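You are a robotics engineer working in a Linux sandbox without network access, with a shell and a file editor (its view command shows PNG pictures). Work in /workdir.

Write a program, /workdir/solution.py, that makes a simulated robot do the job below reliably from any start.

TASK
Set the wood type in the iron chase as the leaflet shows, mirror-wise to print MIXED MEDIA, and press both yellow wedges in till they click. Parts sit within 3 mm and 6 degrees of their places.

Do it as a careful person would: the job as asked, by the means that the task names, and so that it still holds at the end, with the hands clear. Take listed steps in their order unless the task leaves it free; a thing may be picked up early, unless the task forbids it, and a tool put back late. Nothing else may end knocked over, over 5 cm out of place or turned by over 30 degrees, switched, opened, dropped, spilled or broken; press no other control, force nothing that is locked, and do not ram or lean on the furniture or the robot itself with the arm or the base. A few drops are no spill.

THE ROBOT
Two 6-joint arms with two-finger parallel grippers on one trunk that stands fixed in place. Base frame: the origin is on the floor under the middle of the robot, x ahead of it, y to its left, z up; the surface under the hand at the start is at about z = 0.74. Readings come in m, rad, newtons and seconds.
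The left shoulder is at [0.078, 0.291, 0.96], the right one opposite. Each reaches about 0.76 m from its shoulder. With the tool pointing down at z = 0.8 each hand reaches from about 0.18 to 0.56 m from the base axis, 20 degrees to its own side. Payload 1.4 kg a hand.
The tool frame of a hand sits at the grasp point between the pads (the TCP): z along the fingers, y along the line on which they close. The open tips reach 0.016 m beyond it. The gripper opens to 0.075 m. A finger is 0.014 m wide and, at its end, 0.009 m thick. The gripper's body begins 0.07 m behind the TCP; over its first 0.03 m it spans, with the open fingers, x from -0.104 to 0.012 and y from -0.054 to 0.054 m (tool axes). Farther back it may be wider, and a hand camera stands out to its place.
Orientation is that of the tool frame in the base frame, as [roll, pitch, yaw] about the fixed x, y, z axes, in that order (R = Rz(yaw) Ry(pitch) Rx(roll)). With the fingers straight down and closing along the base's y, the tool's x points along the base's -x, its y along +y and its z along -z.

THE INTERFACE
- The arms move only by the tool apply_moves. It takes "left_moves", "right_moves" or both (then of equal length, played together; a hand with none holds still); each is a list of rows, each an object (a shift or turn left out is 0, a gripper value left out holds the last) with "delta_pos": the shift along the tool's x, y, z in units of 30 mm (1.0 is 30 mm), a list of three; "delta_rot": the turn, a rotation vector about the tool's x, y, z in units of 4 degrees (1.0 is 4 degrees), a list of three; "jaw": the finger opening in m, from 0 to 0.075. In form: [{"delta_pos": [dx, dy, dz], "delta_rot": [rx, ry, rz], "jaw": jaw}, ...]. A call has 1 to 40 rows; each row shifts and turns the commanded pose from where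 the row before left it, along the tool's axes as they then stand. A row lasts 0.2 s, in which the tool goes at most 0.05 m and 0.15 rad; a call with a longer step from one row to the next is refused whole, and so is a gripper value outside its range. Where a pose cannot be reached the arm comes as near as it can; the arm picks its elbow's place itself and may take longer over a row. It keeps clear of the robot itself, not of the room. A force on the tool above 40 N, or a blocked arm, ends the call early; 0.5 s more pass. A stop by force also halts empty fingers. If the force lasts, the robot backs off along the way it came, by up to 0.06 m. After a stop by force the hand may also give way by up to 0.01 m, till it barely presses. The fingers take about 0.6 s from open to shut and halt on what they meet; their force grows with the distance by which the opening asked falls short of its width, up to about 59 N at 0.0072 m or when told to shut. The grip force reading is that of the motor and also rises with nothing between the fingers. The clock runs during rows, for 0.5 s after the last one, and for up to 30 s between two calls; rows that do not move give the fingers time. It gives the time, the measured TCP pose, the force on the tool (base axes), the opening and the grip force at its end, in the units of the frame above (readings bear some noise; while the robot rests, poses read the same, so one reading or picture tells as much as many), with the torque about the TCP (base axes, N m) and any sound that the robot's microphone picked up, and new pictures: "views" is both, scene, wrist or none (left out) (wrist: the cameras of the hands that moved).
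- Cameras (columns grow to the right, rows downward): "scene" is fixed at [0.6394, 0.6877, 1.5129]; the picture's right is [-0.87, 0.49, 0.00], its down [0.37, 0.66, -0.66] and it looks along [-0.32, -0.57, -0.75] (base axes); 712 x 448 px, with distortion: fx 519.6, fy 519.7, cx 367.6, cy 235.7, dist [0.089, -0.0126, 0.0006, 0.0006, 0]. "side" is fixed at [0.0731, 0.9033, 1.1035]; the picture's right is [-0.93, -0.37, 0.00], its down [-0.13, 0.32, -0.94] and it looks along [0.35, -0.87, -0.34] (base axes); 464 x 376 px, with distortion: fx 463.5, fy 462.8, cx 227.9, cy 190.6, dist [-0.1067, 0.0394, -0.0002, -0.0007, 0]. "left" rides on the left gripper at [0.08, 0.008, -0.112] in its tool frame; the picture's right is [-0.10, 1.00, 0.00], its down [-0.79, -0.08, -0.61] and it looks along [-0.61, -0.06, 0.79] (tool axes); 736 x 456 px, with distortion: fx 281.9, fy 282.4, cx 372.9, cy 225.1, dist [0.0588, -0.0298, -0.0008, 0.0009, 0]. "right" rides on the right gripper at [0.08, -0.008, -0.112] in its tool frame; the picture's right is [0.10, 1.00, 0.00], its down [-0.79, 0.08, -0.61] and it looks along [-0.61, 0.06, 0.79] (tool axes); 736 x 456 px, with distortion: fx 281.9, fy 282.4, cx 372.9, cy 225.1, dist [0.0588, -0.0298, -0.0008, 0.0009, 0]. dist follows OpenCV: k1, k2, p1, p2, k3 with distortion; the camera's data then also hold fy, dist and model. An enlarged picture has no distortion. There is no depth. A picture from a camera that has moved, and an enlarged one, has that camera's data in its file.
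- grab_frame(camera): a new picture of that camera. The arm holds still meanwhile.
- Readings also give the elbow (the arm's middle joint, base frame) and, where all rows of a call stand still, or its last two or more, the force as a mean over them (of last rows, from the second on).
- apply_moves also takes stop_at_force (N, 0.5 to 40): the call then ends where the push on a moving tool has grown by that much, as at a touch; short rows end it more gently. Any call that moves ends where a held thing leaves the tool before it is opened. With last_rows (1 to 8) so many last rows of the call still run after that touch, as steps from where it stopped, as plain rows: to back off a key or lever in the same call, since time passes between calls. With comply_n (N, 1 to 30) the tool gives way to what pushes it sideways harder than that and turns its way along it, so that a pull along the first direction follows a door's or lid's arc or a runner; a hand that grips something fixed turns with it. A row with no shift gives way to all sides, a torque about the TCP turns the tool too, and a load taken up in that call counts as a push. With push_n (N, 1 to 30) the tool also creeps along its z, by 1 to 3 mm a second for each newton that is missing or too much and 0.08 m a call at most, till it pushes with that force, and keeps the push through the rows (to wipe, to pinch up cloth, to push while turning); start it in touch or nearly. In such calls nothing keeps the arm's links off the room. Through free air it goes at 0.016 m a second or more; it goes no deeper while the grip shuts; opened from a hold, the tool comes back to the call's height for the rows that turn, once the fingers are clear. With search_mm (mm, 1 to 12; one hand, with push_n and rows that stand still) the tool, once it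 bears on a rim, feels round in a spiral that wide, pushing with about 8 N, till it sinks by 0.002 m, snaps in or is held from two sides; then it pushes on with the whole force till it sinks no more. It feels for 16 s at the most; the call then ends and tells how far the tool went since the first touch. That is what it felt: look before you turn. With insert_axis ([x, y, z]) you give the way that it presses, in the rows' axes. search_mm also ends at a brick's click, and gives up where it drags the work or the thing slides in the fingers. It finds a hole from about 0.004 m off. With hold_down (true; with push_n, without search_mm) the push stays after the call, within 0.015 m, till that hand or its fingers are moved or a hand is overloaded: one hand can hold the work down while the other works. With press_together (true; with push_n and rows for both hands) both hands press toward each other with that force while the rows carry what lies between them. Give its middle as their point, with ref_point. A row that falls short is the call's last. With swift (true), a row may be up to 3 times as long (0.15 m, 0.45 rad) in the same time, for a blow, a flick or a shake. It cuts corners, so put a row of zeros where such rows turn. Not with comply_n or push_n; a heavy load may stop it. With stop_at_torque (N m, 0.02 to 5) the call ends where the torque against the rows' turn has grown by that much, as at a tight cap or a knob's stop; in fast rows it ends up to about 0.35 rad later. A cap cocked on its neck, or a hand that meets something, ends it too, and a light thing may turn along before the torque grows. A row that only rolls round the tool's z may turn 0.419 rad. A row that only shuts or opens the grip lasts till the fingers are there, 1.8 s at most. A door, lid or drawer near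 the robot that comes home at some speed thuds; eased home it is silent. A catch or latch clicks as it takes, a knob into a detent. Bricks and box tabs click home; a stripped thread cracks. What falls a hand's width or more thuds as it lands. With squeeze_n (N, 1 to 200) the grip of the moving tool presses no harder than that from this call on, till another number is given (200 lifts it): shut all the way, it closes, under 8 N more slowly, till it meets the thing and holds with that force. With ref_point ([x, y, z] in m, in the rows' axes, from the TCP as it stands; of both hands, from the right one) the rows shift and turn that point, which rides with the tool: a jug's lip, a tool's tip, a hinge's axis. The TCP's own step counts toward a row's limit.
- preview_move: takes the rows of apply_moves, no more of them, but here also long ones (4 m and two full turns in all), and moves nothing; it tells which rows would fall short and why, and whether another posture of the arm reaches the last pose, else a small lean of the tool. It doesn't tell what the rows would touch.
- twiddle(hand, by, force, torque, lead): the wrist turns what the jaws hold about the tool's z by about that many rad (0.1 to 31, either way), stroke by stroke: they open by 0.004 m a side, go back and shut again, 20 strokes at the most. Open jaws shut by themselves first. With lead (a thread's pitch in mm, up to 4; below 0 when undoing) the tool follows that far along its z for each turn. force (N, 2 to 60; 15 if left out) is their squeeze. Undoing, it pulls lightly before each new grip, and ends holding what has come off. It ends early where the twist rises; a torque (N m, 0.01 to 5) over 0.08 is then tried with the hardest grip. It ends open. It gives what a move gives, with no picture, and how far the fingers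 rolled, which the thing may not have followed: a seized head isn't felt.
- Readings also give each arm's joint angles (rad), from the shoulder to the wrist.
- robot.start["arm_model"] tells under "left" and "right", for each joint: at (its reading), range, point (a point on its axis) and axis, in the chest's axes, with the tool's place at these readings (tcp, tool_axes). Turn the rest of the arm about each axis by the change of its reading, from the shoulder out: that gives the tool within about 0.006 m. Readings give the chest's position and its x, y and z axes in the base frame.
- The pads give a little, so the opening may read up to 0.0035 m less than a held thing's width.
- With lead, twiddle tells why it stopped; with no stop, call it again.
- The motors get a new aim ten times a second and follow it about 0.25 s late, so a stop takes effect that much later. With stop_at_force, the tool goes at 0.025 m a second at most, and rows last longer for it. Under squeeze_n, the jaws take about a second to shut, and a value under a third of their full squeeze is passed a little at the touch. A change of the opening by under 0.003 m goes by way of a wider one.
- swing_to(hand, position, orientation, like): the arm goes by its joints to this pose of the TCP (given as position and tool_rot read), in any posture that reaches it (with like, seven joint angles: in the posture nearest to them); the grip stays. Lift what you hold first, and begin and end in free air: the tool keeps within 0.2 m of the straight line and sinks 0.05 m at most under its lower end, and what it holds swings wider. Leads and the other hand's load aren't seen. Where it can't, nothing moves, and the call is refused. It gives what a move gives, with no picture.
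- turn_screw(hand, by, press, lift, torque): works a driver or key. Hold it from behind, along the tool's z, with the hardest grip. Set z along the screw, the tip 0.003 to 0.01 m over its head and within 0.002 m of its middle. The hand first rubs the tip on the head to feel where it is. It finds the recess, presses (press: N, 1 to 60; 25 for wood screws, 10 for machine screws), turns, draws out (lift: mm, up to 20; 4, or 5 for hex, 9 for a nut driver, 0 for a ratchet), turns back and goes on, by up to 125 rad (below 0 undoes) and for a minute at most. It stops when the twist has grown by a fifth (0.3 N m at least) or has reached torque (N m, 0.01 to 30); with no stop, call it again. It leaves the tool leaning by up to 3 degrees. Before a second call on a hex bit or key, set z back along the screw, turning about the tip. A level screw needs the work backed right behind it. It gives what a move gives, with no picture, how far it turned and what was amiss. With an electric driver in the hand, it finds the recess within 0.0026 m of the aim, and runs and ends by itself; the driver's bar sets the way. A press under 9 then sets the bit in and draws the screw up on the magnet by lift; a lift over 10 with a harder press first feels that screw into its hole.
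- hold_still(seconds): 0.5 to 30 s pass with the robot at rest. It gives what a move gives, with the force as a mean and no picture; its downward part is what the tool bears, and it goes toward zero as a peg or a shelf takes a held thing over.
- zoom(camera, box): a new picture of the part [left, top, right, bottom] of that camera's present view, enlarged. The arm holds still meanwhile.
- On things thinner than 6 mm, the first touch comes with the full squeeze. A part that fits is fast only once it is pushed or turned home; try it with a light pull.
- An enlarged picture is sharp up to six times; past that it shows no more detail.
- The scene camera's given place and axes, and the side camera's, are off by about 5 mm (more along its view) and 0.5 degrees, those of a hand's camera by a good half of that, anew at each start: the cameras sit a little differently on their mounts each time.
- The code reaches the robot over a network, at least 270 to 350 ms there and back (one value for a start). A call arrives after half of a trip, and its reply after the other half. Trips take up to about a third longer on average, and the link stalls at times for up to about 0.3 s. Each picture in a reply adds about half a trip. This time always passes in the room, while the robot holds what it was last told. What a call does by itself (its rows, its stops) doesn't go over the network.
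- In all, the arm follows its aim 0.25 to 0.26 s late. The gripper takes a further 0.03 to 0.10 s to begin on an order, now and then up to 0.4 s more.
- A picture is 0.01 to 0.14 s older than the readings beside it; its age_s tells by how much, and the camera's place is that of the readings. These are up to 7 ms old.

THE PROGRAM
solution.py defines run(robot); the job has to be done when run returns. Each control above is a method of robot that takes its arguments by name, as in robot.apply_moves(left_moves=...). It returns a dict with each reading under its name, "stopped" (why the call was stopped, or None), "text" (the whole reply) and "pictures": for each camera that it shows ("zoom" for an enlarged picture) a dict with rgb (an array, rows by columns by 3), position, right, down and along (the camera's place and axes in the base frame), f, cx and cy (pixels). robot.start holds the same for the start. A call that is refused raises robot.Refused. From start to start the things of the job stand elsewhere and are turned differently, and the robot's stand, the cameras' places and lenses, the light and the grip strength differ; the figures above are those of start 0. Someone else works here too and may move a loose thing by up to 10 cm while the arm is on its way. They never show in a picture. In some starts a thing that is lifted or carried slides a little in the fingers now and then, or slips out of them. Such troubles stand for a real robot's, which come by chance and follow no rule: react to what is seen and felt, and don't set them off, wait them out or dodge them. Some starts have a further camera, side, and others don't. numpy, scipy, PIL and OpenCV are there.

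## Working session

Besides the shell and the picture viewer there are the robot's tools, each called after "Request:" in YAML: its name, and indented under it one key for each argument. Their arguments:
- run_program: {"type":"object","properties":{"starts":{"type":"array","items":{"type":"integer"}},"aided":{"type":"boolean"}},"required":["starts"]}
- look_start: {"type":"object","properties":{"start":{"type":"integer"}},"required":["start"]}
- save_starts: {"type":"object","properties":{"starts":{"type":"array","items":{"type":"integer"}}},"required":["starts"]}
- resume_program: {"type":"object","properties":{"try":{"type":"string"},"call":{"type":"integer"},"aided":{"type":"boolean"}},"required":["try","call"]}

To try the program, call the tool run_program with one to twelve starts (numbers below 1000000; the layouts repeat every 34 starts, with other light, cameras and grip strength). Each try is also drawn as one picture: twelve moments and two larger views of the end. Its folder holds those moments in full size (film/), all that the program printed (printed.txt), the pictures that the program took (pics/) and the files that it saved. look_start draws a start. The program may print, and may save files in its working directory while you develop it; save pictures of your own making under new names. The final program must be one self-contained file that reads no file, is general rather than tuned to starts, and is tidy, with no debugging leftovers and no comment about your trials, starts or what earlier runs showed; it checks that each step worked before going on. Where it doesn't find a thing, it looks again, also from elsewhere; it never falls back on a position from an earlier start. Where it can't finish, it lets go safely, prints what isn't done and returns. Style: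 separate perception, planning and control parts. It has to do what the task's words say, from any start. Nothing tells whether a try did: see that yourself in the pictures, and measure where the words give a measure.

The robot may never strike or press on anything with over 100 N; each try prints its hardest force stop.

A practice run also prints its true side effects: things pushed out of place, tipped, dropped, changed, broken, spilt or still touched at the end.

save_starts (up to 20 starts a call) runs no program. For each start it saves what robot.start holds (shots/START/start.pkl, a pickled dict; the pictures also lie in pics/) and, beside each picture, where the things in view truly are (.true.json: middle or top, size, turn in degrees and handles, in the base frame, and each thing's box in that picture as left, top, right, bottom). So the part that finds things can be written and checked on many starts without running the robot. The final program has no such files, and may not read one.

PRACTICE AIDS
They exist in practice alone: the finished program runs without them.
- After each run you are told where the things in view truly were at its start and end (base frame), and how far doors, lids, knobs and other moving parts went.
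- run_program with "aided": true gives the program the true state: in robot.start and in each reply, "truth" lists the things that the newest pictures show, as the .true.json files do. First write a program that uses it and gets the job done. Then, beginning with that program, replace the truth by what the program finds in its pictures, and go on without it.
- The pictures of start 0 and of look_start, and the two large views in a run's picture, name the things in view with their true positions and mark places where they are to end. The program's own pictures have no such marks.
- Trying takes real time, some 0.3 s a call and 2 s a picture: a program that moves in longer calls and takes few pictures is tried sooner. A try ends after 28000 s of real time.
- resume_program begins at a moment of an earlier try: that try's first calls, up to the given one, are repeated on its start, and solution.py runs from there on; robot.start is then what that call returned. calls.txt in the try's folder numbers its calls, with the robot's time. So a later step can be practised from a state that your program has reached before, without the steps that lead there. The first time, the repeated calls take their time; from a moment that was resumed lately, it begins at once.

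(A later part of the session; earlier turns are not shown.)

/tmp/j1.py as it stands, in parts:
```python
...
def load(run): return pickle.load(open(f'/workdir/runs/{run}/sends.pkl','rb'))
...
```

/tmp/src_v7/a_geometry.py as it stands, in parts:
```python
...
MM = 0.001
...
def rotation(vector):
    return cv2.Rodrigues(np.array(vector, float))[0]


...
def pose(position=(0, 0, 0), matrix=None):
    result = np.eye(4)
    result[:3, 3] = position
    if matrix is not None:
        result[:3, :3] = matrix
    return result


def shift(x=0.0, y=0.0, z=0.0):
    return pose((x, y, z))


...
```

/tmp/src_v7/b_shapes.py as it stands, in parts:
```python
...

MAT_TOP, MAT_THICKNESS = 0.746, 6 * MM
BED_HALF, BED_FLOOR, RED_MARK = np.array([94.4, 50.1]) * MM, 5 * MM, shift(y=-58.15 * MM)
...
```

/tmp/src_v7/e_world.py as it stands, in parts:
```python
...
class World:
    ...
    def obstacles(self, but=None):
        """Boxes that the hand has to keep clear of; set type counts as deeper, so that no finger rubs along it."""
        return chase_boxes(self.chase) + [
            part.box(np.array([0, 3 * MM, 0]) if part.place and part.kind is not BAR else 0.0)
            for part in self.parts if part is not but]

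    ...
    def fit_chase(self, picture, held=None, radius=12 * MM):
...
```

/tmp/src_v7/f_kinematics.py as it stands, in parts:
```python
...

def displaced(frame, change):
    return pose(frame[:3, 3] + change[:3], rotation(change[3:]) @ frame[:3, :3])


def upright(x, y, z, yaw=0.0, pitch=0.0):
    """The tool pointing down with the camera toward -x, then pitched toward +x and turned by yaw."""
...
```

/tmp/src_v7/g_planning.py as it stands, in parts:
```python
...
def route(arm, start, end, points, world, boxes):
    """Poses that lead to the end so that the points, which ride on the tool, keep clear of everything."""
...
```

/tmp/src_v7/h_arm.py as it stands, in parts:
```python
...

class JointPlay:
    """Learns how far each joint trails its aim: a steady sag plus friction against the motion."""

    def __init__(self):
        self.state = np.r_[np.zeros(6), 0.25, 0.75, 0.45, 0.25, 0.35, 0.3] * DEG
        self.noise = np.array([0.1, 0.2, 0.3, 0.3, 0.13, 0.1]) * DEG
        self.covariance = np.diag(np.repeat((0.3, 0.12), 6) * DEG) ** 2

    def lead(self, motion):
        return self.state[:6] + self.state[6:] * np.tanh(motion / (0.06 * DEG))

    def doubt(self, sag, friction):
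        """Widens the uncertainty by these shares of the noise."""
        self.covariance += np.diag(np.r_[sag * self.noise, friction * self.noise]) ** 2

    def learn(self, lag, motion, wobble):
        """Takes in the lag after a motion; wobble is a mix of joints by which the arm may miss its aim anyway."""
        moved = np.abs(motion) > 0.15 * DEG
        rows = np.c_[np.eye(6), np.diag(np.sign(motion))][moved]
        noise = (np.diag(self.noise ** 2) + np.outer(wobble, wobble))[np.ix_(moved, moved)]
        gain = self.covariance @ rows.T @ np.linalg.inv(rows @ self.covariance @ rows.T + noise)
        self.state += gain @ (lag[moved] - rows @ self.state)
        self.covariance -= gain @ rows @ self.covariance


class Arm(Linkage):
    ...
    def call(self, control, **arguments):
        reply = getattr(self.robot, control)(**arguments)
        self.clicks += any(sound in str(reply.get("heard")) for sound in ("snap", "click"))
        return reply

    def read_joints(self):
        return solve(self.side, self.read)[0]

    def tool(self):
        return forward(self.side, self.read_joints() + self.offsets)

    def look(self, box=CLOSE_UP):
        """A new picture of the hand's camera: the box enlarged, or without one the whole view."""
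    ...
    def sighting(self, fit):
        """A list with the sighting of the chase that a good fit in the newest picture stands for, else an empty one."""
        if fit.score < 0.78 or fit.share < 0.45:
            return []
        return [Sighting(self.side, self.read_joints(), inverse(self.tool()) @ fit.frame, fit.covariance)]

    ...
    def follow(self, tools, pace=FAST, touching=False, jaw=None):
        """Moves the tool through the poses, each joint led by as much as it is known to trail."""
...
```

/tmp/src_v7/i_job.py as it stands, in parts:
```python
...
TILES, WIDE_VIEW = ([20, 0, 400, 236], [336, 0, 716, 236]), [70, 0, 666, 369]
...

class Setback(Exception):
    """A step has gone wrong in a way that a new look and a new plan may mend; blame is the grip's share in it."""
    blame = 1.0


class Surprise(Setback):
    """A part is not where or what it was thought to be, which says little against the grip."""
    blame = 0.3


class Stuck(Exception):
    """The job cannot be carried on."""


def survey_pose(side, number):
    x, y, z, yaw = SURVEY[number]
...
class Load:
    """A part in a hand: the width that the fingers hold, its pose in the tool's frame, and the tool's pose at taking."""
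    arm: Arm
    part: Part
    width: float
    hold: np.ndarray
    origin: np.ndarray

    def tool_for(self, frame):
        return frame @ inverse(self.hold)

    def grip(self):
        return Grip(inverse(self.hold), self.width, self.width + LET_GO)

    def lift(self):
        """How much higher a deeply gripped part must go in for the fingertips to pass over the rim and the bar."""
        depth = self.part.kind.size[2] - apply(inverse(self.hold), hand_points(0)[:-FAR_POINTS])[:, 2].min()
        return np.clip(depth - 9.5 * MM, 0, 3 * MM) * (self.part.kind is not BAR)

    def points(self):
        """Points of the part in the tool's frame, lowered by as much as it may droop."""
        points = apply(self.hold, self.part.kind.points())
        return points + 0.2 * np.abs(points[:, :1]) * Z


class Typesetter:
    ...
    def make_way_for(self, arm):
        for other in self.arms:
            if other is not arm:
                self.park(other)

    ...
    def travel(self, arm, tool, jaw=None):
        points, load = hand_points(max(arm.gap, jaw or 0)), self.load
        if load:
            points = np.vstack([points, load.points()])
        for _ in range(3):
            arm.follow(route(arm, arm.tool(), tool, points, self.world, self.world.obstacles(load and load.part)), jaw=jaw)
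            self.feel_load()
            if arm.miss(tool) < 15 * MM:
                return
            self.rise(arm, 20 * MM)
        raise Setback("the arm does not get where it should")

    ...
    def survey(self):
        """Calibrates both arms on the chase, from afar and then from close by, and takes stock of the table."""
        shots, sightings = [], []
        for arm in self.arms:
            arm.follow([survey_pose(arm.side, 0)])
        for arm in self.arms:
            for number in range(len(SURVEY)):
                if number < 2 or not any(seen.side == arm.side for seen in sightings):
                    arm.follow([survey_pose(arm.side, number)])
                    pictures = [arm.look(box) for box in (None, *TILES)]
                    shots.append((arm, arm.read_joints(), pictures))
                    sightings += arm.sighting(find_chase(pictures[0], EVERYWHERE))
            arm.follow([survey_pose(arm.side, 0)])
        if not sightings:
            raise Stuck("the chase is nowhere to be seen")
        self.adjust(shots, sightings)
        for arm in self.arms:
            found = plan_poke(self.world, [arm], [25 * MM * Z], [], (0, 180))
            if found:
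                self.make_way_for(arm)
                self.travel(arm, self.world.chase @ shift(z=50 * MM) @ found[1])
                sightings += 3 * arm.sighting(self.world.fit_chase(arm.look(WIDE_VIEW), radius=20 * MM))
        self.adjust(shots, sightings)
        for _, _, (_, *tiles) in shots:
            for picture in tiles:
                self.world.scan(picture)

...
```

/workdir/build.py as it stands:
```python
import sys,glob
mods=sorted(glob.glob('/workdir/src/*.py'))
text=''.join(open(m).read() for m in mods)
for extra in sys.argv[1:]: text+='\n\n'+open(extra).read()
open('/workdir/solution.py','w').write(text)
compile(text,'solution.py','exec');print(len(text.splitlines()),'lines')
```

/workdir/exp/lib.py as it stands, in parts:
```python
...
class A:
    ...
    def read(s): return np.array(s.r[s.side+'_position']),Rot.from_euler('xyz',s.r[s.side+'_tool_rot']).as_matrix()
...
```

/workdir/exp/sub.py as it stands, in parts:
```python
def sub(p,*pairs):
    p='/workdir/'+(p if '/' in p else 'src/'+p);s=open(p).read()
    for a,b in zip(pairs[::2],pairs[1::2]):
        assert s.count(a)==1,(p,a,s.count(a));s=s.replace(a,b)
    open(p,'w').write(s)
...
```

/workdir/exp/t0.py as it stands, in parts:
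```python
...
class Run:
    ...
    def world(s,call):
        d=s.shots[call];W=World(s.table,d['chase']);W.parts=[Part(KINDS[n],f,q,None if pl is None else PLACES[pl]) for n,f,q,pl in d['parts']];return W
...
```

```bash
cd /workdir; cat src/g_planning.py
```

```text
# ======================================================================================
# Planning: the room around the hand
# ======================================================================================

PLATFORM = (np.eye(4), np.array([-0.3, -0.45, 0.5]), np.array([0.166, 0.45, 0.862]))
PLATFORM_TOP = np.reshape(np.meshgrid(np.linspace(0.05, 0.176, 8), np.linspace(-0.45, 0.45, 46), 0.862), (3, -1)).T
HOVER, CARRY = 42 * MM, 46 * MM
PITCHES, FLATTEST_VIEW = np.arange(-35, 51, 5) * DEG, 37 * DEG


def clearance(tools, points, boxes):
    """For each tool pose, the least distance between points that ride on the tool and the boxes."""
    least = np.full(len(tools), 0.05)
    placed = points @ tools[:, :3, :3].transpose(0, 2, 1) + tools[:, None, :3, 3]
    extent = np.linalg.norm(points, axis=1).max()
    for box in boxes:
        near = box_distance(box, tools[:, :3, 3]) < extent + 0.02
        if near.any():
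            least[near] = np.minimum(least[near], box_distance(box, placed[near]).min(1))
    return least


def shortfall(margin, ample):
    """A cost that is nil with an ample margin, one with none left, and endless below that."""
    return np.where(margin < 0, np.inf, np.maximum(1 - margin / ample, 0) ** 2)


def reach_strain(arm, tools, slack=0.0):
    """What it costs to come this near to the limits of the joints; slack (0 to 1) uses up the reserves."""
    joints, stretch = solve(arm.side, tools)
    readings, reserve = np.abs(joints - arm.offsets), 1 - slack
    return (shortfall(stretch - 4 * MM - reserve * 6 * MM, 25 * MM)
            + shortfall(PITCH_LIMIT - readings[:, 3] - (1 + 2 * reserve) * DEG, 6 * DEG)
            + shortfall(ROLL_LIMIT - readings[:, 5] - (1.5 + 3 * reserve) * DEG, 8 * DEG))


def strain(arm, tools, gap, world, boxes, slack=0.0):
    """The cost of each tool pose, for its reach and for the room around the hand."""
    cost = reach_strain(arm, tools, slack)
    within, points = np.isfinite(cost), hand_points(gap)
    tools, fingers, body = tools[within], points[:-FAR_POINTS], points[-FAR_POINTS:]
    lowest = (tools[:, 2, :3] @ body.T).min(1) + tools[:, 2, 3] - MAT_TOP
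    cost[within] += (shortfall(clearance(tools, points, [PLATFORM]) - (1 - 2 * slack) * 4 * MM, 15 * MM)
                     + shortfall(clearance(tools, points, [world.table.stand]) - (1 - slack) * 5 * MM, 25 * MM)
                     + shortfall(lowest - 10 * MM, 15 * MM)
                     + shortfall(clearance(tools, body, boxes) - (1 - slack) * 3 * MM, 15 * MM)
                     + shortfall(clearance(tools, fingers, boxes) + slack * 2 * MM, 5 * MM))
    return cost


def out_of_sight(tools, points):
    """For each tool pose, whether the robot's platform keeps the hand's camera from seeing around its point."""
    eyes = tools[:, :3, :3] @ CAMERA + tools[:, :3, 3]
    return behind_boxes(points - 0.02 * X + np.zeros_like(eyes), eyes, [(shift(0.01), *PLATFORM[1:])])


def drawn_back(arm, tool, back, height):
    return pose(unit(np.r_[shoulder(arm.side)[:2] - tool[:2, 3], 0]) * back + Z * height) @ tool


def route(arm, start, end, points, world, boxes):
    """Poses that lead to the end so that the points, which ride on the tool, keep clear of everything."""
    def cost(way):
        tools = np.array([tool for a, b in zip([start] + way, way) for tool in between(arm.side, a, b, 0.02)])
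        lowest = (tools[:, 2, :3] @ points.T).min(1) + tools[:, 2, 3] - MAT_TOP
        room = np.array([clearance(tools, points, [world.table.stand]) / (30 * MM), (lowest - 20 * MM) / (18 * MM),
                         clearance(tools, points, [PLATFORM]) / (15 * MM), clearance(tools, points, boxes) / (14 * MM)])
        return (np.maximum(1 - room, 0) ** 4).sum() * 20 + 0.1 * len(tools)

    ways = [[end]]
    for back, height in ((0, 0.03), (0.04, 0.02), (0.08, 0.05), (0, 0.08), (0.15, 0.1)):
        vias = np.array([drawn_back(arm, tool, back, height) for tool in (start, end)])
        vias = list(vias[np.isfinite(reach_strain(arm, vias, 1.0))])
        ways += [[via, end] for via in vias] + [vias + [end]]
    return min(ways, key=cost)


def easiest(arms, options, cost_of):
    """The arm and the option that cost least, or None if none is possible."""
    costs = np.array([cost_of(arm) for arm in arms])
    row, number = np.unravel_index(costs.argmin(), costs.shape)
    return (arms[row], options[number]) if np.isfinite(costs.min()) else None


def plan_poke(world, arms, points, boxes, yaws=(0, 90, 180, 270)):
    """An arm, and its tool's pose over the origin, with which the shut fingertips reach points of the chase."""
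    ways = list(itertools.product(np.array(yaws) * DEG, PITCHES))
    options = np.array([upright(0, 0, 0, yaw, pitch) @ pose(-FINGERTIP) for yaw, pitch in ways])
    tools = [world.chase @ pose(point) @ options for point in points]
    drawback = np.array([(pitch / (25 * DEG)) ** 2 for _, pitch in ways])
    return easiest(arms, options, lambda arm: drawback + reach_strain(arm, raised(tools[0], HOVER), 0.5)
                   + sum(strain(arm, tool, 0, world, boxes, 0.5) for tool in tools))


def viewpoint(world, arms, point, yaw):
    """An arm and a tool pose for a good look at a point of the table, if possible from this direction."""
    ways = np.array(list(itertools.product(np.arange(-80, 81, 20) * DEG, np.arange(0, 31, 10) * DEG, (0.017, 0.06))))
    options = np.array([upright(*point, MAT_TOP, way, pitch) @ shift(back, 0, -0.135) for way, pitch, back in ways])
    drawback = np.abs(ways - (yaw, 0, 0)) @ (1, 1.5, 8) + 4 * out_of_sight(options, np.r_[point, MAT_TOP])
    return easiest(arms, options, lambda arm: drawback + strain(arm, options, WIDEST, world, [], -1.0)
                   - SIDES[arm.side] * point[1])


def lookouts(table, first):
    """Points from whose views the whole table is seen, starting at the first one and going on to the nearest."""
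    left = [apply(table.mat, (x, y, 0))[:2] for x in (-0.1, 0.09) for y in (-0.4, -0.2, 0, 0.2, 0.4)]
    points = [np.array(first)]
    while left:
        points.append(left.pop(int(np.argmin([np.linalg.norm(point - points[-1]) for point in left]))))
    return points


# ======================================================================================
# Planning: grips, and ways into the chase
# ======================================================================================

@dataclass
class Grip:
    """A tool pose in a part's frame, the width it grips, the opening it comes with, its drawback,
    and how far a slant lowers one of the open fingers."""
    tool: np.ndarray
    width: float
    opening: float
    cost: float = 0.0
    dip: float = 0.0

    def squared(self, kind):
        """The grip as it is once the part has turned square to the pads."""
        return Grip(inverse(squared_up(inverse(self.tool), kind)), self.width, self.opening)

    def suits_chase(self):
        """Whether the fingers come from above, on the part's front and back and near its middle."""
        return abs(self.tool[1, 1]) > 0.98 and self.tool[2, 2] < -0.6 and abs(apply(self.tool, FINGERTIP)[0]) < 20 * MM


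def grips_on(part, slants=(0,)):
    """Fingertip grips from above on a part as it lies; a slant leans the hand toward one of its fingers."""
    (stance, size), grips = part.stance(), []
    styles = [(0, 8, 4.5), (0, 6, 4.5)] + [(slant * DEG, 6 if slant else 8, 8) for slant in slants]
    for quarter in range(4):
        length, width = size[:2] if quarter % 2 == 0 else size[1::-1]
        offsets = (0, 14, -14, 40, -40, 70, -70) if length > 0.1 else (0, 4, -4)
        for pitch, offset, (slant, depth, room) in itertools.product(PITCHES, offsets, styles if width < 0.05 else []):
            sunk = (depth - 3 * abs(np.sin(pitch))) * MM + abs(np.sin(slant)) * width / 2
            tool = (stance @ turn(Z, quarter * np.pi / 2) @ shift(offset * MM, 0, size[2] - sunk) @ turn(X, slant)
                    @ upright(0, 0, 0, 0, pitch) @ pose(-FINGERTIP))
            drawback = ((pitch / (32 * DEG)) ** 2 + abs(slant) / (8 * DEG) + abs(offset) / (length / MM) * 2
                        + (16 - room - depth) / 9)
            opening = width + 2 * room * MM
            grips.append(Grip(tool, width, opening, drawback, abs(np.sin(slant)) * opening / 2))
    return grips


def grip_costs(arm, frames, grips, world, boxes, slack=0.0):
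    """The cost of taking (or leaving) a part with each grip (rows) at each of the poses (columns).

    The shut fingers must not catch a neighbour along with the part.
    """
    costs = np.zeros((len(grips), len(frames)))
    for width, opening in {(grip.width, grip.opening) for grip in grips}:
        rows = [number for number, grip in enumerate(grips) if (grip.width, grip.opening) == (width, opening)]
        tools = (frames[None] @ np.array([grips[row].tool for row in rows])[:, None]).reshape(-1, 4, 4)
        cost = strain(arm, tools, opening, world, boxes, slack) + reach_strain(arm, raised(tools, CARRY), slack) / 2
        cost += sum(out_of_sight(raised(tools, height), tools[:, :3, 3] - 0.02 * Z) for height in (16 * MM, HOVER))
        within, fingers = np.isfinite(cost), hand_points(width)[:-FAR_POINTS]
        cost[within] += shortfall(clearance(tools[within], fingers, boxes) - (1 - slack) * MM, 2 * MM)
        costs[rows] = cost.reshape(len(rows), -1)
    return costs


def taking_costs(arm, part, grips, world, slack):
    costs = grip_costs(arm, part.frame[None], grips, world, world.obstacles(part), slack)[:, 0]
    for tool, blame in world.failed_grips[part.kind]:
        costs += [blame * (mismatch(grip.tool, tool) < 20 * MM) for grip in grips]
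    return costs + [grip.cost for grip in grips]


def way_in(world, place, lift=0.0):
    """Poses of a part in the chase's frame: above its place, entered, and then feeling its way home.

    The part goes in a little off the corner, with the edge that leads held low where its lane is
    tight, slides up against wall and neighbour, levels out and settles on the floor.  A wedge
    first closes its row up from above the rim.  All but the last pose lie higher by the lift.
    """
    width, depth, _ = place.kind.size
    level, back = place.frame, -7 - min(world.lag(place) / MM, 8)
    tilted = level @ about((0, depth / 2, 0), turn(X, -10 * DEG))
    if place.kind is BAR:
        level = shift(y=-17 * MM) @ level
        tilted = level @ about((width / 2, 0, 0), turn(Y, 4 * DEG))
        steps = [(-8, 0, 28, tilted), (-8, 0, 3, tilted), (7, 0, 3, tilted), (7, 0, 2, level), (4, 0, -4, level)]
    elif place.kind is WEDGE:
        steps = [(back, -1, 29, level), (back, -1, 15, level), (8, -1, 15, level), (-1, -6, 14, tilted),
                 (-1, -6, 6, tilted), (-1, 5, 5, tilted), (-1, 4, 4, level), (-1, -1, -5, level)]
    elif place.row == "near" or world.holder(BAR_PLACE):
        steps = [(back, -6, 29, tilted), (back, -6, 5, tilted), (back + 1, 5, 5, tilted), (-4, 4, 6, level),
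                 (11, -1, 6, level), (11, -2, -4, level)]
    else:
        steps = [(back, -7, 29, level), (back, -7, 4, level), (-2, 3, 4, level), (11, 4, 5, level), (11, 6, -3, level)]
    return [shift(x * MM, y * MM, z * MM + lift * (z > 0)) @ frame for x, y, z, frame in steps]


def way_to_shunt(world, bar):
    """From where to where, in the chase's frame, fingertips push the bar for one end to stand clear of the chase."""
    into = inverse(world.chase)
    middle = apply(into, bar.middle()) * (1, 1.03, 0) + 6 * MM * Z
    along = unit((into @ bar.frame)[:3, 0] * (1, 1, 0))
    along *= np.sign(along @ (4 * middle + (into @ world.table.mat)[:3, 3] - 0.03 * into[:3, 0]))
    behind = middle - (BAR.size[0] / 2 + 15 * MM) * along
    return [behind, behind + (75 * MM - middle @ along) * along]


def setting_costs(arm, place, flip, grips, world, but, slack=0.0):
    """The cost of setting a part in its place with each grip; flip turns it, if it looks the same so.

    A hand pitched far forward costs extra, since its camera then sees the chase too flatly.
    """
    way = world.chase @ np.array(way_in(world, place)) @ flip
    home = raised(way[-1] if place.kind is BAR else world.chase @ place.frame @ flip, 4 * MM)
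    costs = np.full(len(grips), np.inf)
    rows = [number for number, grip in enumerate(grips) if grip.suits_chase()]
    if rows:
        tools = np.array([grips[row].tool for row in rows])
        costs[rows] = strain(arm, home @ tools, grips[rows[0]].width + 2 * MM, world, world.obstacles(but), slack)
        costs[rows] += 2.5 * (tools[:, 2, 2] > -np.cos(FLATTEST_VIEW))
        for frame in (*way[:-1], raised(way[0], 10 * MM)):
            costs[rows] += reach_strain(arm, frame @ tools, slack) / len(way)
    return costs


def tipped(part, grip):
    """A fallen part's pose over the origin once the hand has turned it so far toward upright that it
    drops into that stance; None if this grip cannot do it.  A block is pitched, the bar is rolled."""
    lying = inverse(part.stance()[0])
    axis, angle = (lying[:3, 0], 47 * DEG) if part.kind is BAR else ((lying @ grip.tool)[:3, 1], 78 * DEG)
    for way in (turn(axis, angle) @ lying, turn(axis, -angle) @ lying):
        if way[2, 2] > lying[2, 2] + 0.5 and (way @ grip.tool)[2, 2] < -0.675:
            points = apply(way, part.kind.points())
            return shift(*-points.mean(0)[:2], -points[:, 2].min()) @ way
    return None


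# ======================================================================================
# Planning: the next move of a part
# ======================================================================================

@dataclass
class Plan:
    """How one arm moves a part: into its place (with a flip), or else to a spot on the mat."""
    cost: float
    part: Part
    arm: Linkage = None
    grip: Grip = None
    flip: np.ndarray = None
    spot: np.ndarray = None


def free_spots(world, part, clear):
    """Level poses on the mat at which a part, in its present stance, would have this much room around it."""
    xs, ys = (np.arange(-half + 0.04, half - 0.035, 0.035) for half in world.table.half)
    frames = np.array([world.table.mat @ shift(x, y) @ turn(Z, angle * DEG)
                       for x in xs for y in ys for angle in range(0, 360, 20)])
    edge = np.c_[rectangle(*part.stance()[1][:2]), np.full(4, 10 * MM)]
    edge = np.vstack([edge + share * (np.roll(edge, 1, 0) - edge) for share in np.arange(0, 1, 0.25)])
    corners = edge @ frames[:, :3, :3].transpose(0, 2, 1) + frames[:, None, :3, 3]
    frames = frames[world.table.inset(corners).min(1) > 15 * MM]
    frames = frames[clearance(frames, edge, world.obstacles(part)) > clear]
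    return frames[np.linspace(0, len(frames) - 1, min(len(frames), 700)).astype(int)]


def cheapest(grips, costs, count):
    """A few cheap grips that differ from each other in their direction, with their costs."""
    chosen = []
    for number in np.argsort(costs):
        if np.isfinite(costs[number]) and len(chosen) < count and all(
                mismatch(grip.tool, grips[number].tool) > 13 * MM for grip, _ in chosen):
            chosen.append((grips[number], costs[number]))
    return chosen


def detour(world, part, spots):
    return 0.7 * sum(np.linalg.norm(spots[:, :2, 3] - frame[:2, 3], axis=1) for frame in (part.frame, world.chase))


def plan_setting(world, arms, part, place, slack):
    grips, plans = grips_on(part), []
    for arm in arms:
        taking = taking_costs(arm, part, grips, world, slack)
        for flip in flips_of(part.kind):
            costs = taking + setting_costs(arm, place, flip, grips, world, part, slack)
            plans.append(Plan(costs.min(), part, arm, grips[costs.argmin()], flip=flip))
    return min(plans, key=lambda plan: plan.cost)


def tipping_grips(part):
    return [grip for grip in grips_on(part) if tipped(part, grip) is not None]


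def plan_righting(world, arms, part, slack):
    spots, grips, best = free_spots(world, part, 26 * MM), tipping_grips(part), Plan(np.inf, part)
    for arm in arms if grips and len(spots) else []:
        for grip, cost in cheapest(grips, taking_costs(arm, part, grips, world, slack), 2):
            frames = spots @ tipped(part, grip)
            costs = grip_costs(arm, frames, [grip], world, world.obstacles(part))[0] + detour(world, part, frames)
            if cost + costs.min() < best.cost:
                best = Plan(cost + costs.min(), part, arm, grip, spot=frames[costs.argmin()])
    return best


def later_grips(world, arms, part, place, slack):
    """The (arm, grip, cost) choices by which a part could be righted or set from a handy spot."""
    grips = tipping_grips(part) if part.has_fallen() else grips_on(part)
    drawback, choices = np.array([grip.cost for grip in grips]), []
    for arm, flip in itertools.product(arms, flips_of(part.kind)):
        costs = setting_costs(arm, place, flip, grips, world, part, slack) if place else 0.0
        choices += [(arm, grip, cost) for grip, cost in cheapest(grips, costs + drawback, 5)]
    return choices


def plan_staging(world, arms, part, place, slack):
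    """The best way to move a part to a free spot from which one of the arms can go on with it."""
    boxes, best = world.obstacles(part), Plan(np.inf, part)
    spots = free_spots(world, part, (26 - 12 * slack) * MM) @ inverse(part.stance()[0])
    onward = np.full(len(spots), np.inf)
    for arm, grip, cost in later_grips(world, arms, part, place, slack) if len(spots) else []:
        onward = np.minimum(onward, cost + grip_costs(arm, spots, [grip], world, boxes)[0])
    spots, onward = spots[np.isfinite(onward)], onward[np.isfinite(onward)]
    grips = grips_on(part, (0, 10, -10, 20, -20) if slack else (0,))
    for arm in arms if len(spots) else []:
        for grip, cost in cheapest(grips, taking_costs(arm, part, grips, world, slack), 4):
            leaving = grip_costs(arm, spots, [grip.squared(part.kind)], world, boxes)[0]
            costs = cost + leaving + onward + detour(world, part, spots)
            if costs.min() < best.cost:
                best = Plan(costs.min(), part, arm, grip, spot=spots[costs.argmin()])
    return best


def plan_part(world, arms, part, place, slack):
    """The best next move for a part on its way to a place, or, with no place, merely out of the way."""
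    direct = Plan(np.inf, part)
    if part.has_fallen():
        direct, place = plan_righting(world, arms, part, slack), None
    elif place:
        direct = plan_setting(world, arms, part, place, slack)
    if direct.cost < (np.inf if part.has_fallen() else 1.5):
        return direct
    staged = plan_staging(world, arms, part, place, slack)
    staged.cost += 1.2
    return min(direct, staged, key=lambda plan: plan.cost)


def plan_move(world, arms, place):
    """The next move toward filling a place.

    Fallen parts and parts that lie wrongly in the chase are dealt with first.  If no part of the
    right kind can be gripped, one that crowds it is moved away.
    """
    followers, inside = world.row_part(place, 1), world.inside()
    urgent = followers[-1:] or [part for part in world.loose() if part in inside or part.has_fallen()]
    wanted = [] if followers else world.loose(place.kind)
    crowding = [part for part in world.loose() if part not in wanted and part.crowds(wanted)]
    for parts in (urgent, wanted, crowding):
        for slack in (0.0, 0.5, 1.0):
            plans = [plan_part(world, arms, part, place if part.kind is place.kind else None, slack) for part in parts]
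            if any(np.isfinite(plan.cost) for plan in plans):
                return min(plans, key=lambda plan: plan.cost)
    return None


def nearest_spot(world, arm, part, grip):
    """A free spot near a part in the hand at which the arm can leave it, or None."""
    spots = free_spots(world, part, 12 * MM) @ inverse(part.stance()[0])
    for slack in (0.3, 1.0) if len(spots) else ():
        costs = grip_costs(arm, spots, [grip], world, world.obstacles(part), slack)[0] + 4 * detour(world, part, spots)
        if np.isfinite(costs.min()):
            return spots[costs.argmin()]
    return None
```

```bash
cd /workdir; grep -l Traceback runs/*/log.txt; python3 build.py; awk 'length>120{print FILENAME":"FNR": "length}' src/*.py; python3 -m pyflakes solution.py 2>&1 | head; python3 - <<'E'
import ast,re,collections
s=open('/workdir/solution.py').read()
t=ast.parse(s)
names=[]
for n in ast.walk(t):
    if isinstance(n,(ast.FunctionDef,ast.ClassDef)): names.append(n.name)
for n in t.body:
    if isinstance(n,ast.Assign):
        for x in ast.walk(n):
            if isinstance(x,ast.Name) and isinstance(x.ctx,ast.Store): names.append(x.id)
for n in sorted(set(names)):
    if len(re.findall(r'\b'+n+r'\b',s))<2: print('unused',n)
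# unused attributes and locals
for f in ast.walk(t):
    if isinstance(f,ast.FunctionDef):
        st={x.id for x in ast.walk(f) if isinstance(x,ast.Name) and isinstance(x.ctx,ast.Store)}|{a.arg for a in f.args.args}
        ld={x.id for x in ast.walk(f) if isinstance(x,ast.Name) and isinstance(x.ctx,ast.Load)}
        u=st-ld-{'_','self'}
        if u: print(f.name,u)
at=collections.Counter(x.attr for x in ast.walk(t) if isinstance(x,ast.Attribute) and isinstance(x.ctx,ast.Load))
print({x.attr for x in ast.walk(t) if isinstance(x,ast.Attribute) and isinstance(x.ctx,ast.Store)}-set(at))
E
grep -n '!!' runs/032_*/log.txt; grep -h 'END cpu' runs/032_*/log.txt
```

```text
runs/013_start0/log.txt
runs/013_start3/log.txt
runs/013_start9/log.txt
runs/014_start0/log.txt
runs/015_start9/log.txt
runs/016_start9/log.txt
2317 lines
src/i_job.py:39: 121
src/i_job.py:85: 123
python3.13: No module named pyflakes
unused MAT_THICKNESS
unused displaced
set()
runs/032_start47/log.txt:677:#300 !! Surprise the letter A is not where it was
runs/032_start50/log.txt:167:#49 !! Surprise the yellow wedge lies otherwise than thought
runs/032_start53/log.txt:445:#196 !! Surprise the spacing bar lies otherwise than thought
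runs/032_start53/log.txt:1074:#489 !! Setback the yellow wedge does not go in
#392 END cpu 140
#415 END cpu 84
#450 END cpu 102
#467 END cpu 140
#455 END cpu 88
#529 END cpu 126
```

```bash
cd /workdir; n=$(grep -n 'does not go in' runs/032_start53/log.txt | head -1 | cut -d: -f1); sed -n "$((n-48)),$((n+12))p" runs/032_start53/log.txt | cut -c1-220
```

```text
#461 advance ==== 14 yellow wedge cpu 119
#461 plan_move -> yellow wedge left cost 0.8 pitch -15 tool(x[-1. 0. 0.3] y[0. 1. 0.]) open 54 (418.1 -97.8 744.3 | -0.6 0.8 y-162.1) DIRECT
#461 take yellow wedge
#462 . move r 13 gap 51.6 F [3.7, -1.1, 1.5]
#463 . move l 28 gap 54.0 F [-4.4, 6.7, 0.5]
#464 measure -> yellow wedge score 0.86 share 1.00 change [-0.3 1. 6.4 1.5 -0.8 -0.3]
#464 identify -> yellow wedge 0.87 1.00 (418.9 -99.1 751.0 | -2.5 0.2 y18.1)
#464 measure -> yellow wedge score 0.86 share 1.00 change [-0.3 1. 6.4 1.5 -0.8 -0.3]
#465 . move l 3 gap 54.0 F [-0.6, 0.0, 0.8]
#465 settle -> [0. 2.3 -3.3 0.3 0.1 0.2]
#466 measure -> yellow wedge score 0.87 share 1.00 change [-1.5 -1.6 -0.7 -1.3 -0.1 -0. ]
#467 . move l 6 gap 54.0 F [-4.0, 3.8, 0.4]
#467 settle -> [-1.2 -1.2 -0.3 -0.1 -0.1 0.1]
#468 . move l 3 gap 36.6 F [0.4, 0.2, 0.5]
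#469 . move l 5 gap 36.6 F [-2.1, 1.6, -1.4]
#470 fit_held -> score 0.98 share 0.78 change [3.9 0.1 -1.3 0.4 0.5 -0.1]
#470 set_in (-83.6 -26.9 5.0 | 0.0 -0.0 y0.0)
#471 . move l 40 gap 36.6 F [2.7, -0.1, -1.2]
#472 . move l 1 gap 36.6 F [6.3, 0.4, -1.5]
#472 line_up
#473 fit_held -> score 0.90 share 0.78 change [0.5 -0. 0.7 -0.1 -1.7 0.3]
#473 fit_chase -> score 0.89 share 0.29
#473 track_chase True [-0.5 1.4 -0.9 0.3 -0.1 0.1] yellow wedge inchase(-92.1 -24.5 47.7 | -0.1 -1.8 y-179.6) TRUE(-91.0 -25.0 46.5 | tilt 0 y0)
#474 . move l 3 gap 36.6 F [0.0, -0.1, 0.7]
#475 . move l 2 gap 36.6 F [-2.1, 0.2, -0.2]
#476 . move l 2 gap 36.6 F [2.7, -0.2, -1.1]
#476 settle -> [0.8 1.5 -0.3 0.1 -0.1 0.2]
#477 . move l 40 gap 36.6 F [-6.0, -0.4, 2.7]
#478 . move l 40 gap 36.6 F [3.2, 0.5, 3.5]
#479 . move l 6 gap 36.6 F [-0.4, 3.2, 10.3]
#480 fit_held -> score 0.93 share 0.57 change [-0. -0. 0. -0.1 -0. -0.1]
#480 fit_chase -> score 0.89 share 0.29
#480 track_chase True [1.1 -1.2 -1. -0. 0.3 -0.3] yellow wedge inchase(-84.2 -20.8 18.4 | -0.7 2.6 y-179.6) TRUE(-84.0 -21.0 17.5 | tilt 4 y0)
#481 . move l 5 gap 36.6 F [3.5, 0.2, -0.8]
#481 line_up
#482 fit_held -> score 0.89 share 0.78 change [-0.6 -0.1 0.8 0.1 1.1 0.2]
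#482 fit_chase -> score 0.88 share 0.28
#482 track_chase True [0.4 0.2 0.9 0.2 -0.2 0. ] yellow wedge inchase(-92.5 -24.6 34.7 | 0.0 1.0 y-179.7) TRUE(-92.0 -25.0 32.5 | tilt 1 y0)
#483 . move l 2 gap 36.6 F [2.9, 0.9, -0.9]
#484 . move l 2 gap 36.6 F [-1.4, 0.6, -0.8]
#484 settle -> [1. 1.2 -0.1 0.2 -0.1 -0.2]
#485 . move l 40 gap 36.6 F [-0.2, 0.9, 4.6]
#486 . move l 40 gap 36.6 F [1.4, 1.8, 6.1]
#487 . move l 7 gap 36.6 F [1.1, 2.1, 6.8]
#488 fit_held -> score 0.90 share 0.59 change [0.5 0.1 -0.5 -0.1 -1.2 -0.2]
#488 fit_chase -> score 0.88 share 0.30
#488 track_chase True [0.5 0.1 -0.8 -0. 0.1 -0. ] yellow wedge inchase(-84.4 -19.7 18.4 | -1.3 0.1 y179.4) TRUE(-84.0 -20.0 17.5 | tilt 2 y-1)
#489 . move l 6 gap 36.6 F [3.4, -0.9, -1.0]
#489 !! Setback the yellow wedge does not go in
#489 unload
#489 put_down
#489 route -> vias 1
#490 . move l 5 gap 36.6 F [-6.6, -0.7, 0.3]
#491 fit_held -> score 0.93 share 0.78 change [-0.5 0. -0.3 0.2 1.8 0.1]
#492 . move l 5 gap 36.6 F [-0.3, 0.1, 1.3]
#493 . move l 5 gap 36.6 F [-1.4, 0.9, 3.1]
#493 let_go
#494 . move l 3 gap 51.9 F [0.0, -0.3, 0.1]
#495 . move l 4 gap 51.9 F [-0.4, 0.5, -1.5]
#496 fit_chase -> score 0.97 share 0.15
#496 track_chase True [-1.1 0.6 1.3 0.1 0. 0.1]
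```

```bash
cd /workdir; python3 - <<'E'
exec(open('/workdir/exp/sub.py').read())
sub('src/b_shapes.py','MAT_TOP, MAT_THICKNESS = 0.746, 6 * MM','MAT_TOP = 0.746')
sub('src/f_kinematics.py','''def displaced(frame, change):
    return pose(frame[:3, 3] + change[:3], rotation(change[3:]) @ frame[:3, :3])


''','')
sub('src/i_job.py','''    """A part in a hand: the width that the fingers hold, its pose in the tool's frame, and the tool's pose at taking."""''',
 '''    """A part in a hand: the width held, the part's pose in the tool's frame, and the tool's pose at taking."""''',
 '''            arm.follow(route(arm, arm.tool(), tool, points, self.world, self.world.obstacles(load and load.part)), jaw=jaw)
''','''            arm.follow(route(arm, arm.tool(), tool, points, self.world, boxes), jaw=jaw)
''',
 '''        for _ in range(3):
            arm.follow(route(''','''        boxes = self.world.obstacles(load and load.part)
        for _ in range(3):
            arm.follow(route(''',
 '''            if found:
                self.make_way_for(arm)
                self.travel(arm, self.world.chase @ shift(z=50 * MM) @ found[1])
                sightings += 3 * arm.sighting(self.world.fit_chase(arm.look(WIDE_VIEW), radius=20 * MM))
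''','''            if found:
                with suppress(Setback):
                    self.make_way_for(arm)
                    self.travel(arm, self.world.chase @ shift(z=50 * MM) @ found[1])
                    sightings += 3 * arm.sighting(self.world.fit_chase(arm.look(WIDE_VIEW), radius=20 * MM))
''',
 '''class Setback(Exception):
    """A step has gone wrong in a way that a new look and a new plan may mend; blame is the grip's share in it."""
    blame = 1.0


class Surprise(Setback):
    """A part is not where or what it was thought to be, which says little against the grip."""
    blame = 0.3


class Stuck(Exception):
    """The job cannot be carried on."""


''','')
sub('src/h_arm.py','''class JointPlay:''','''class Setback(Exception):
    """A step has gone wrong in a way that a new look and a new plan may mend; blame is the grip's share in it."""
    blame = 1.0


class Surprise(Setback):
    """A part is not where or what it was thought to be, which says little against the grip."""
    blame = 0.3


class Stuck(Exception):
    """The job cannot be carried on."""


class JointPlay:''',
'''        reply = getattr(self.robot, control)(**arguments)
''','''        try:
            reply = getattr(self.robot, control)(**arguments)
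        except self.robot.Refused as refusal:
            self.aim = self.read
            raise Setback(f"the robot refuses a call ({refusal})") from refusal
''')
E
grep -n 'MAT_THICKNESS\|displaced' src/*.py exp/dev.py exp/dry.py exp/drop.py; awk 'length>120{print FILENAME":"FNR": "length}' src/*.py; export OMP_NUM_THREADS=1 OPENBLAS_NUM_THREADS=1; python3 build.py; python3 exp/dry.py 13 | tail -5; cat exp/dry.py | head -40
```

```text
2319 lines
The type is set and both wedges have clicked.
13 rows 2773 calls 283 pics 157 cpu 21
# dry run of the control flow: ideal kinematics, perception stubbed by the believed state
exec(open('/workdir/exp/t_plan.py').read().split("if __name__")[0])
class Dry:
    Refused=RuntimeError
    def __init__(s,st):
        s.start=start(st);s.state=dict(s.start);s.rows=0;s.calls=0;s.pics=0
        s.T={d:pose(s.start[d+'_position'],Rotation.from_euler('xyz',s.start[d+'_tool_rot']).as_matrix()) for d in SIDES}
    def apply_moves(s,**k):
        s.calls+=1;s.state['text']='';s.state['heard']='snap' if s.state.get('left_finger_gap')==0 or s.state.get('right_finger_gap')==0 else None
        for d in SIDES:
            for r in k.get(d+'_moves',[]):
                s.rows+=1;s.T[d]=s.T[d]@from_twist(np.r_[np.array(r['delta_pos'])*.03,np.array(r['delta_rot'])*4*DEG])
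                if 'jaw' in r:
                    j=r['jaw'];s.state[d+'_finger_gap']=j+.008 if 0<j<s.state[d+'_finger_gap'] and len(k[d+'_moves'])==3 else j
            s.state[d+'_position']=s.T[d][:3,3];s.state[d+'_tool_rot']=Rotation.from_matrix(s.T[d][:3,:3]).as_euler('xyz')
        return dict(s.state)
def _look(a,box=None): a.robot.pics+=1;return 1
Arm.look=_look
World.review=lambda w,p,parts:list(parts);World.scan=lambda w,p:None;World.track_chase=lambda w,p,h=None:True
World.recognise=lambda w,p,q:True;World.is_seated=lambda w,*p:True;World.review_type=lambda w,p:None;World.observe=lambda w,p:None
World.share_in_view=lambda w,p,q:1;World.measure=lambda w,p,q:Fit(q.frame,1,1);World.review_around=lambda w,p,q:None
def fit_held(p,k,tool,hold,b): return Fit(tool@hold,1,1)
for st in map(int,sys.argv[1:]):
    R=Dry(st);t=time.time()
    def sv(s):
        s.world=true_world(st)
        for a in s.arms: a.follow([survey_pose(a.side,0)])
        for p in lookouts(s.world.table,s.last_seen):
            if s.look_at(p) is None: print('no view',p*1e3)
    Typesetter.survey=sv;run(R);print(st,'rows',R.rows,'calls',R.calls,'pics',R.pics,'cpu %.0f'%(time.time()-t))
```

```bash
cd /workdir; python3 build.py; cp -r src /tmp/src_v8; cp solution.py /tmp/solution_v8.py; tail -5 solution.py; grep -n 'open(\|pickle\|truth' solution.py
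```

```text
2319 lines
        print(f"Not done: {', '.join(undone)}." if undone else "The type is set and both wedges have clicked.")


def run(robot):
    Typesetter(robot).work()
```

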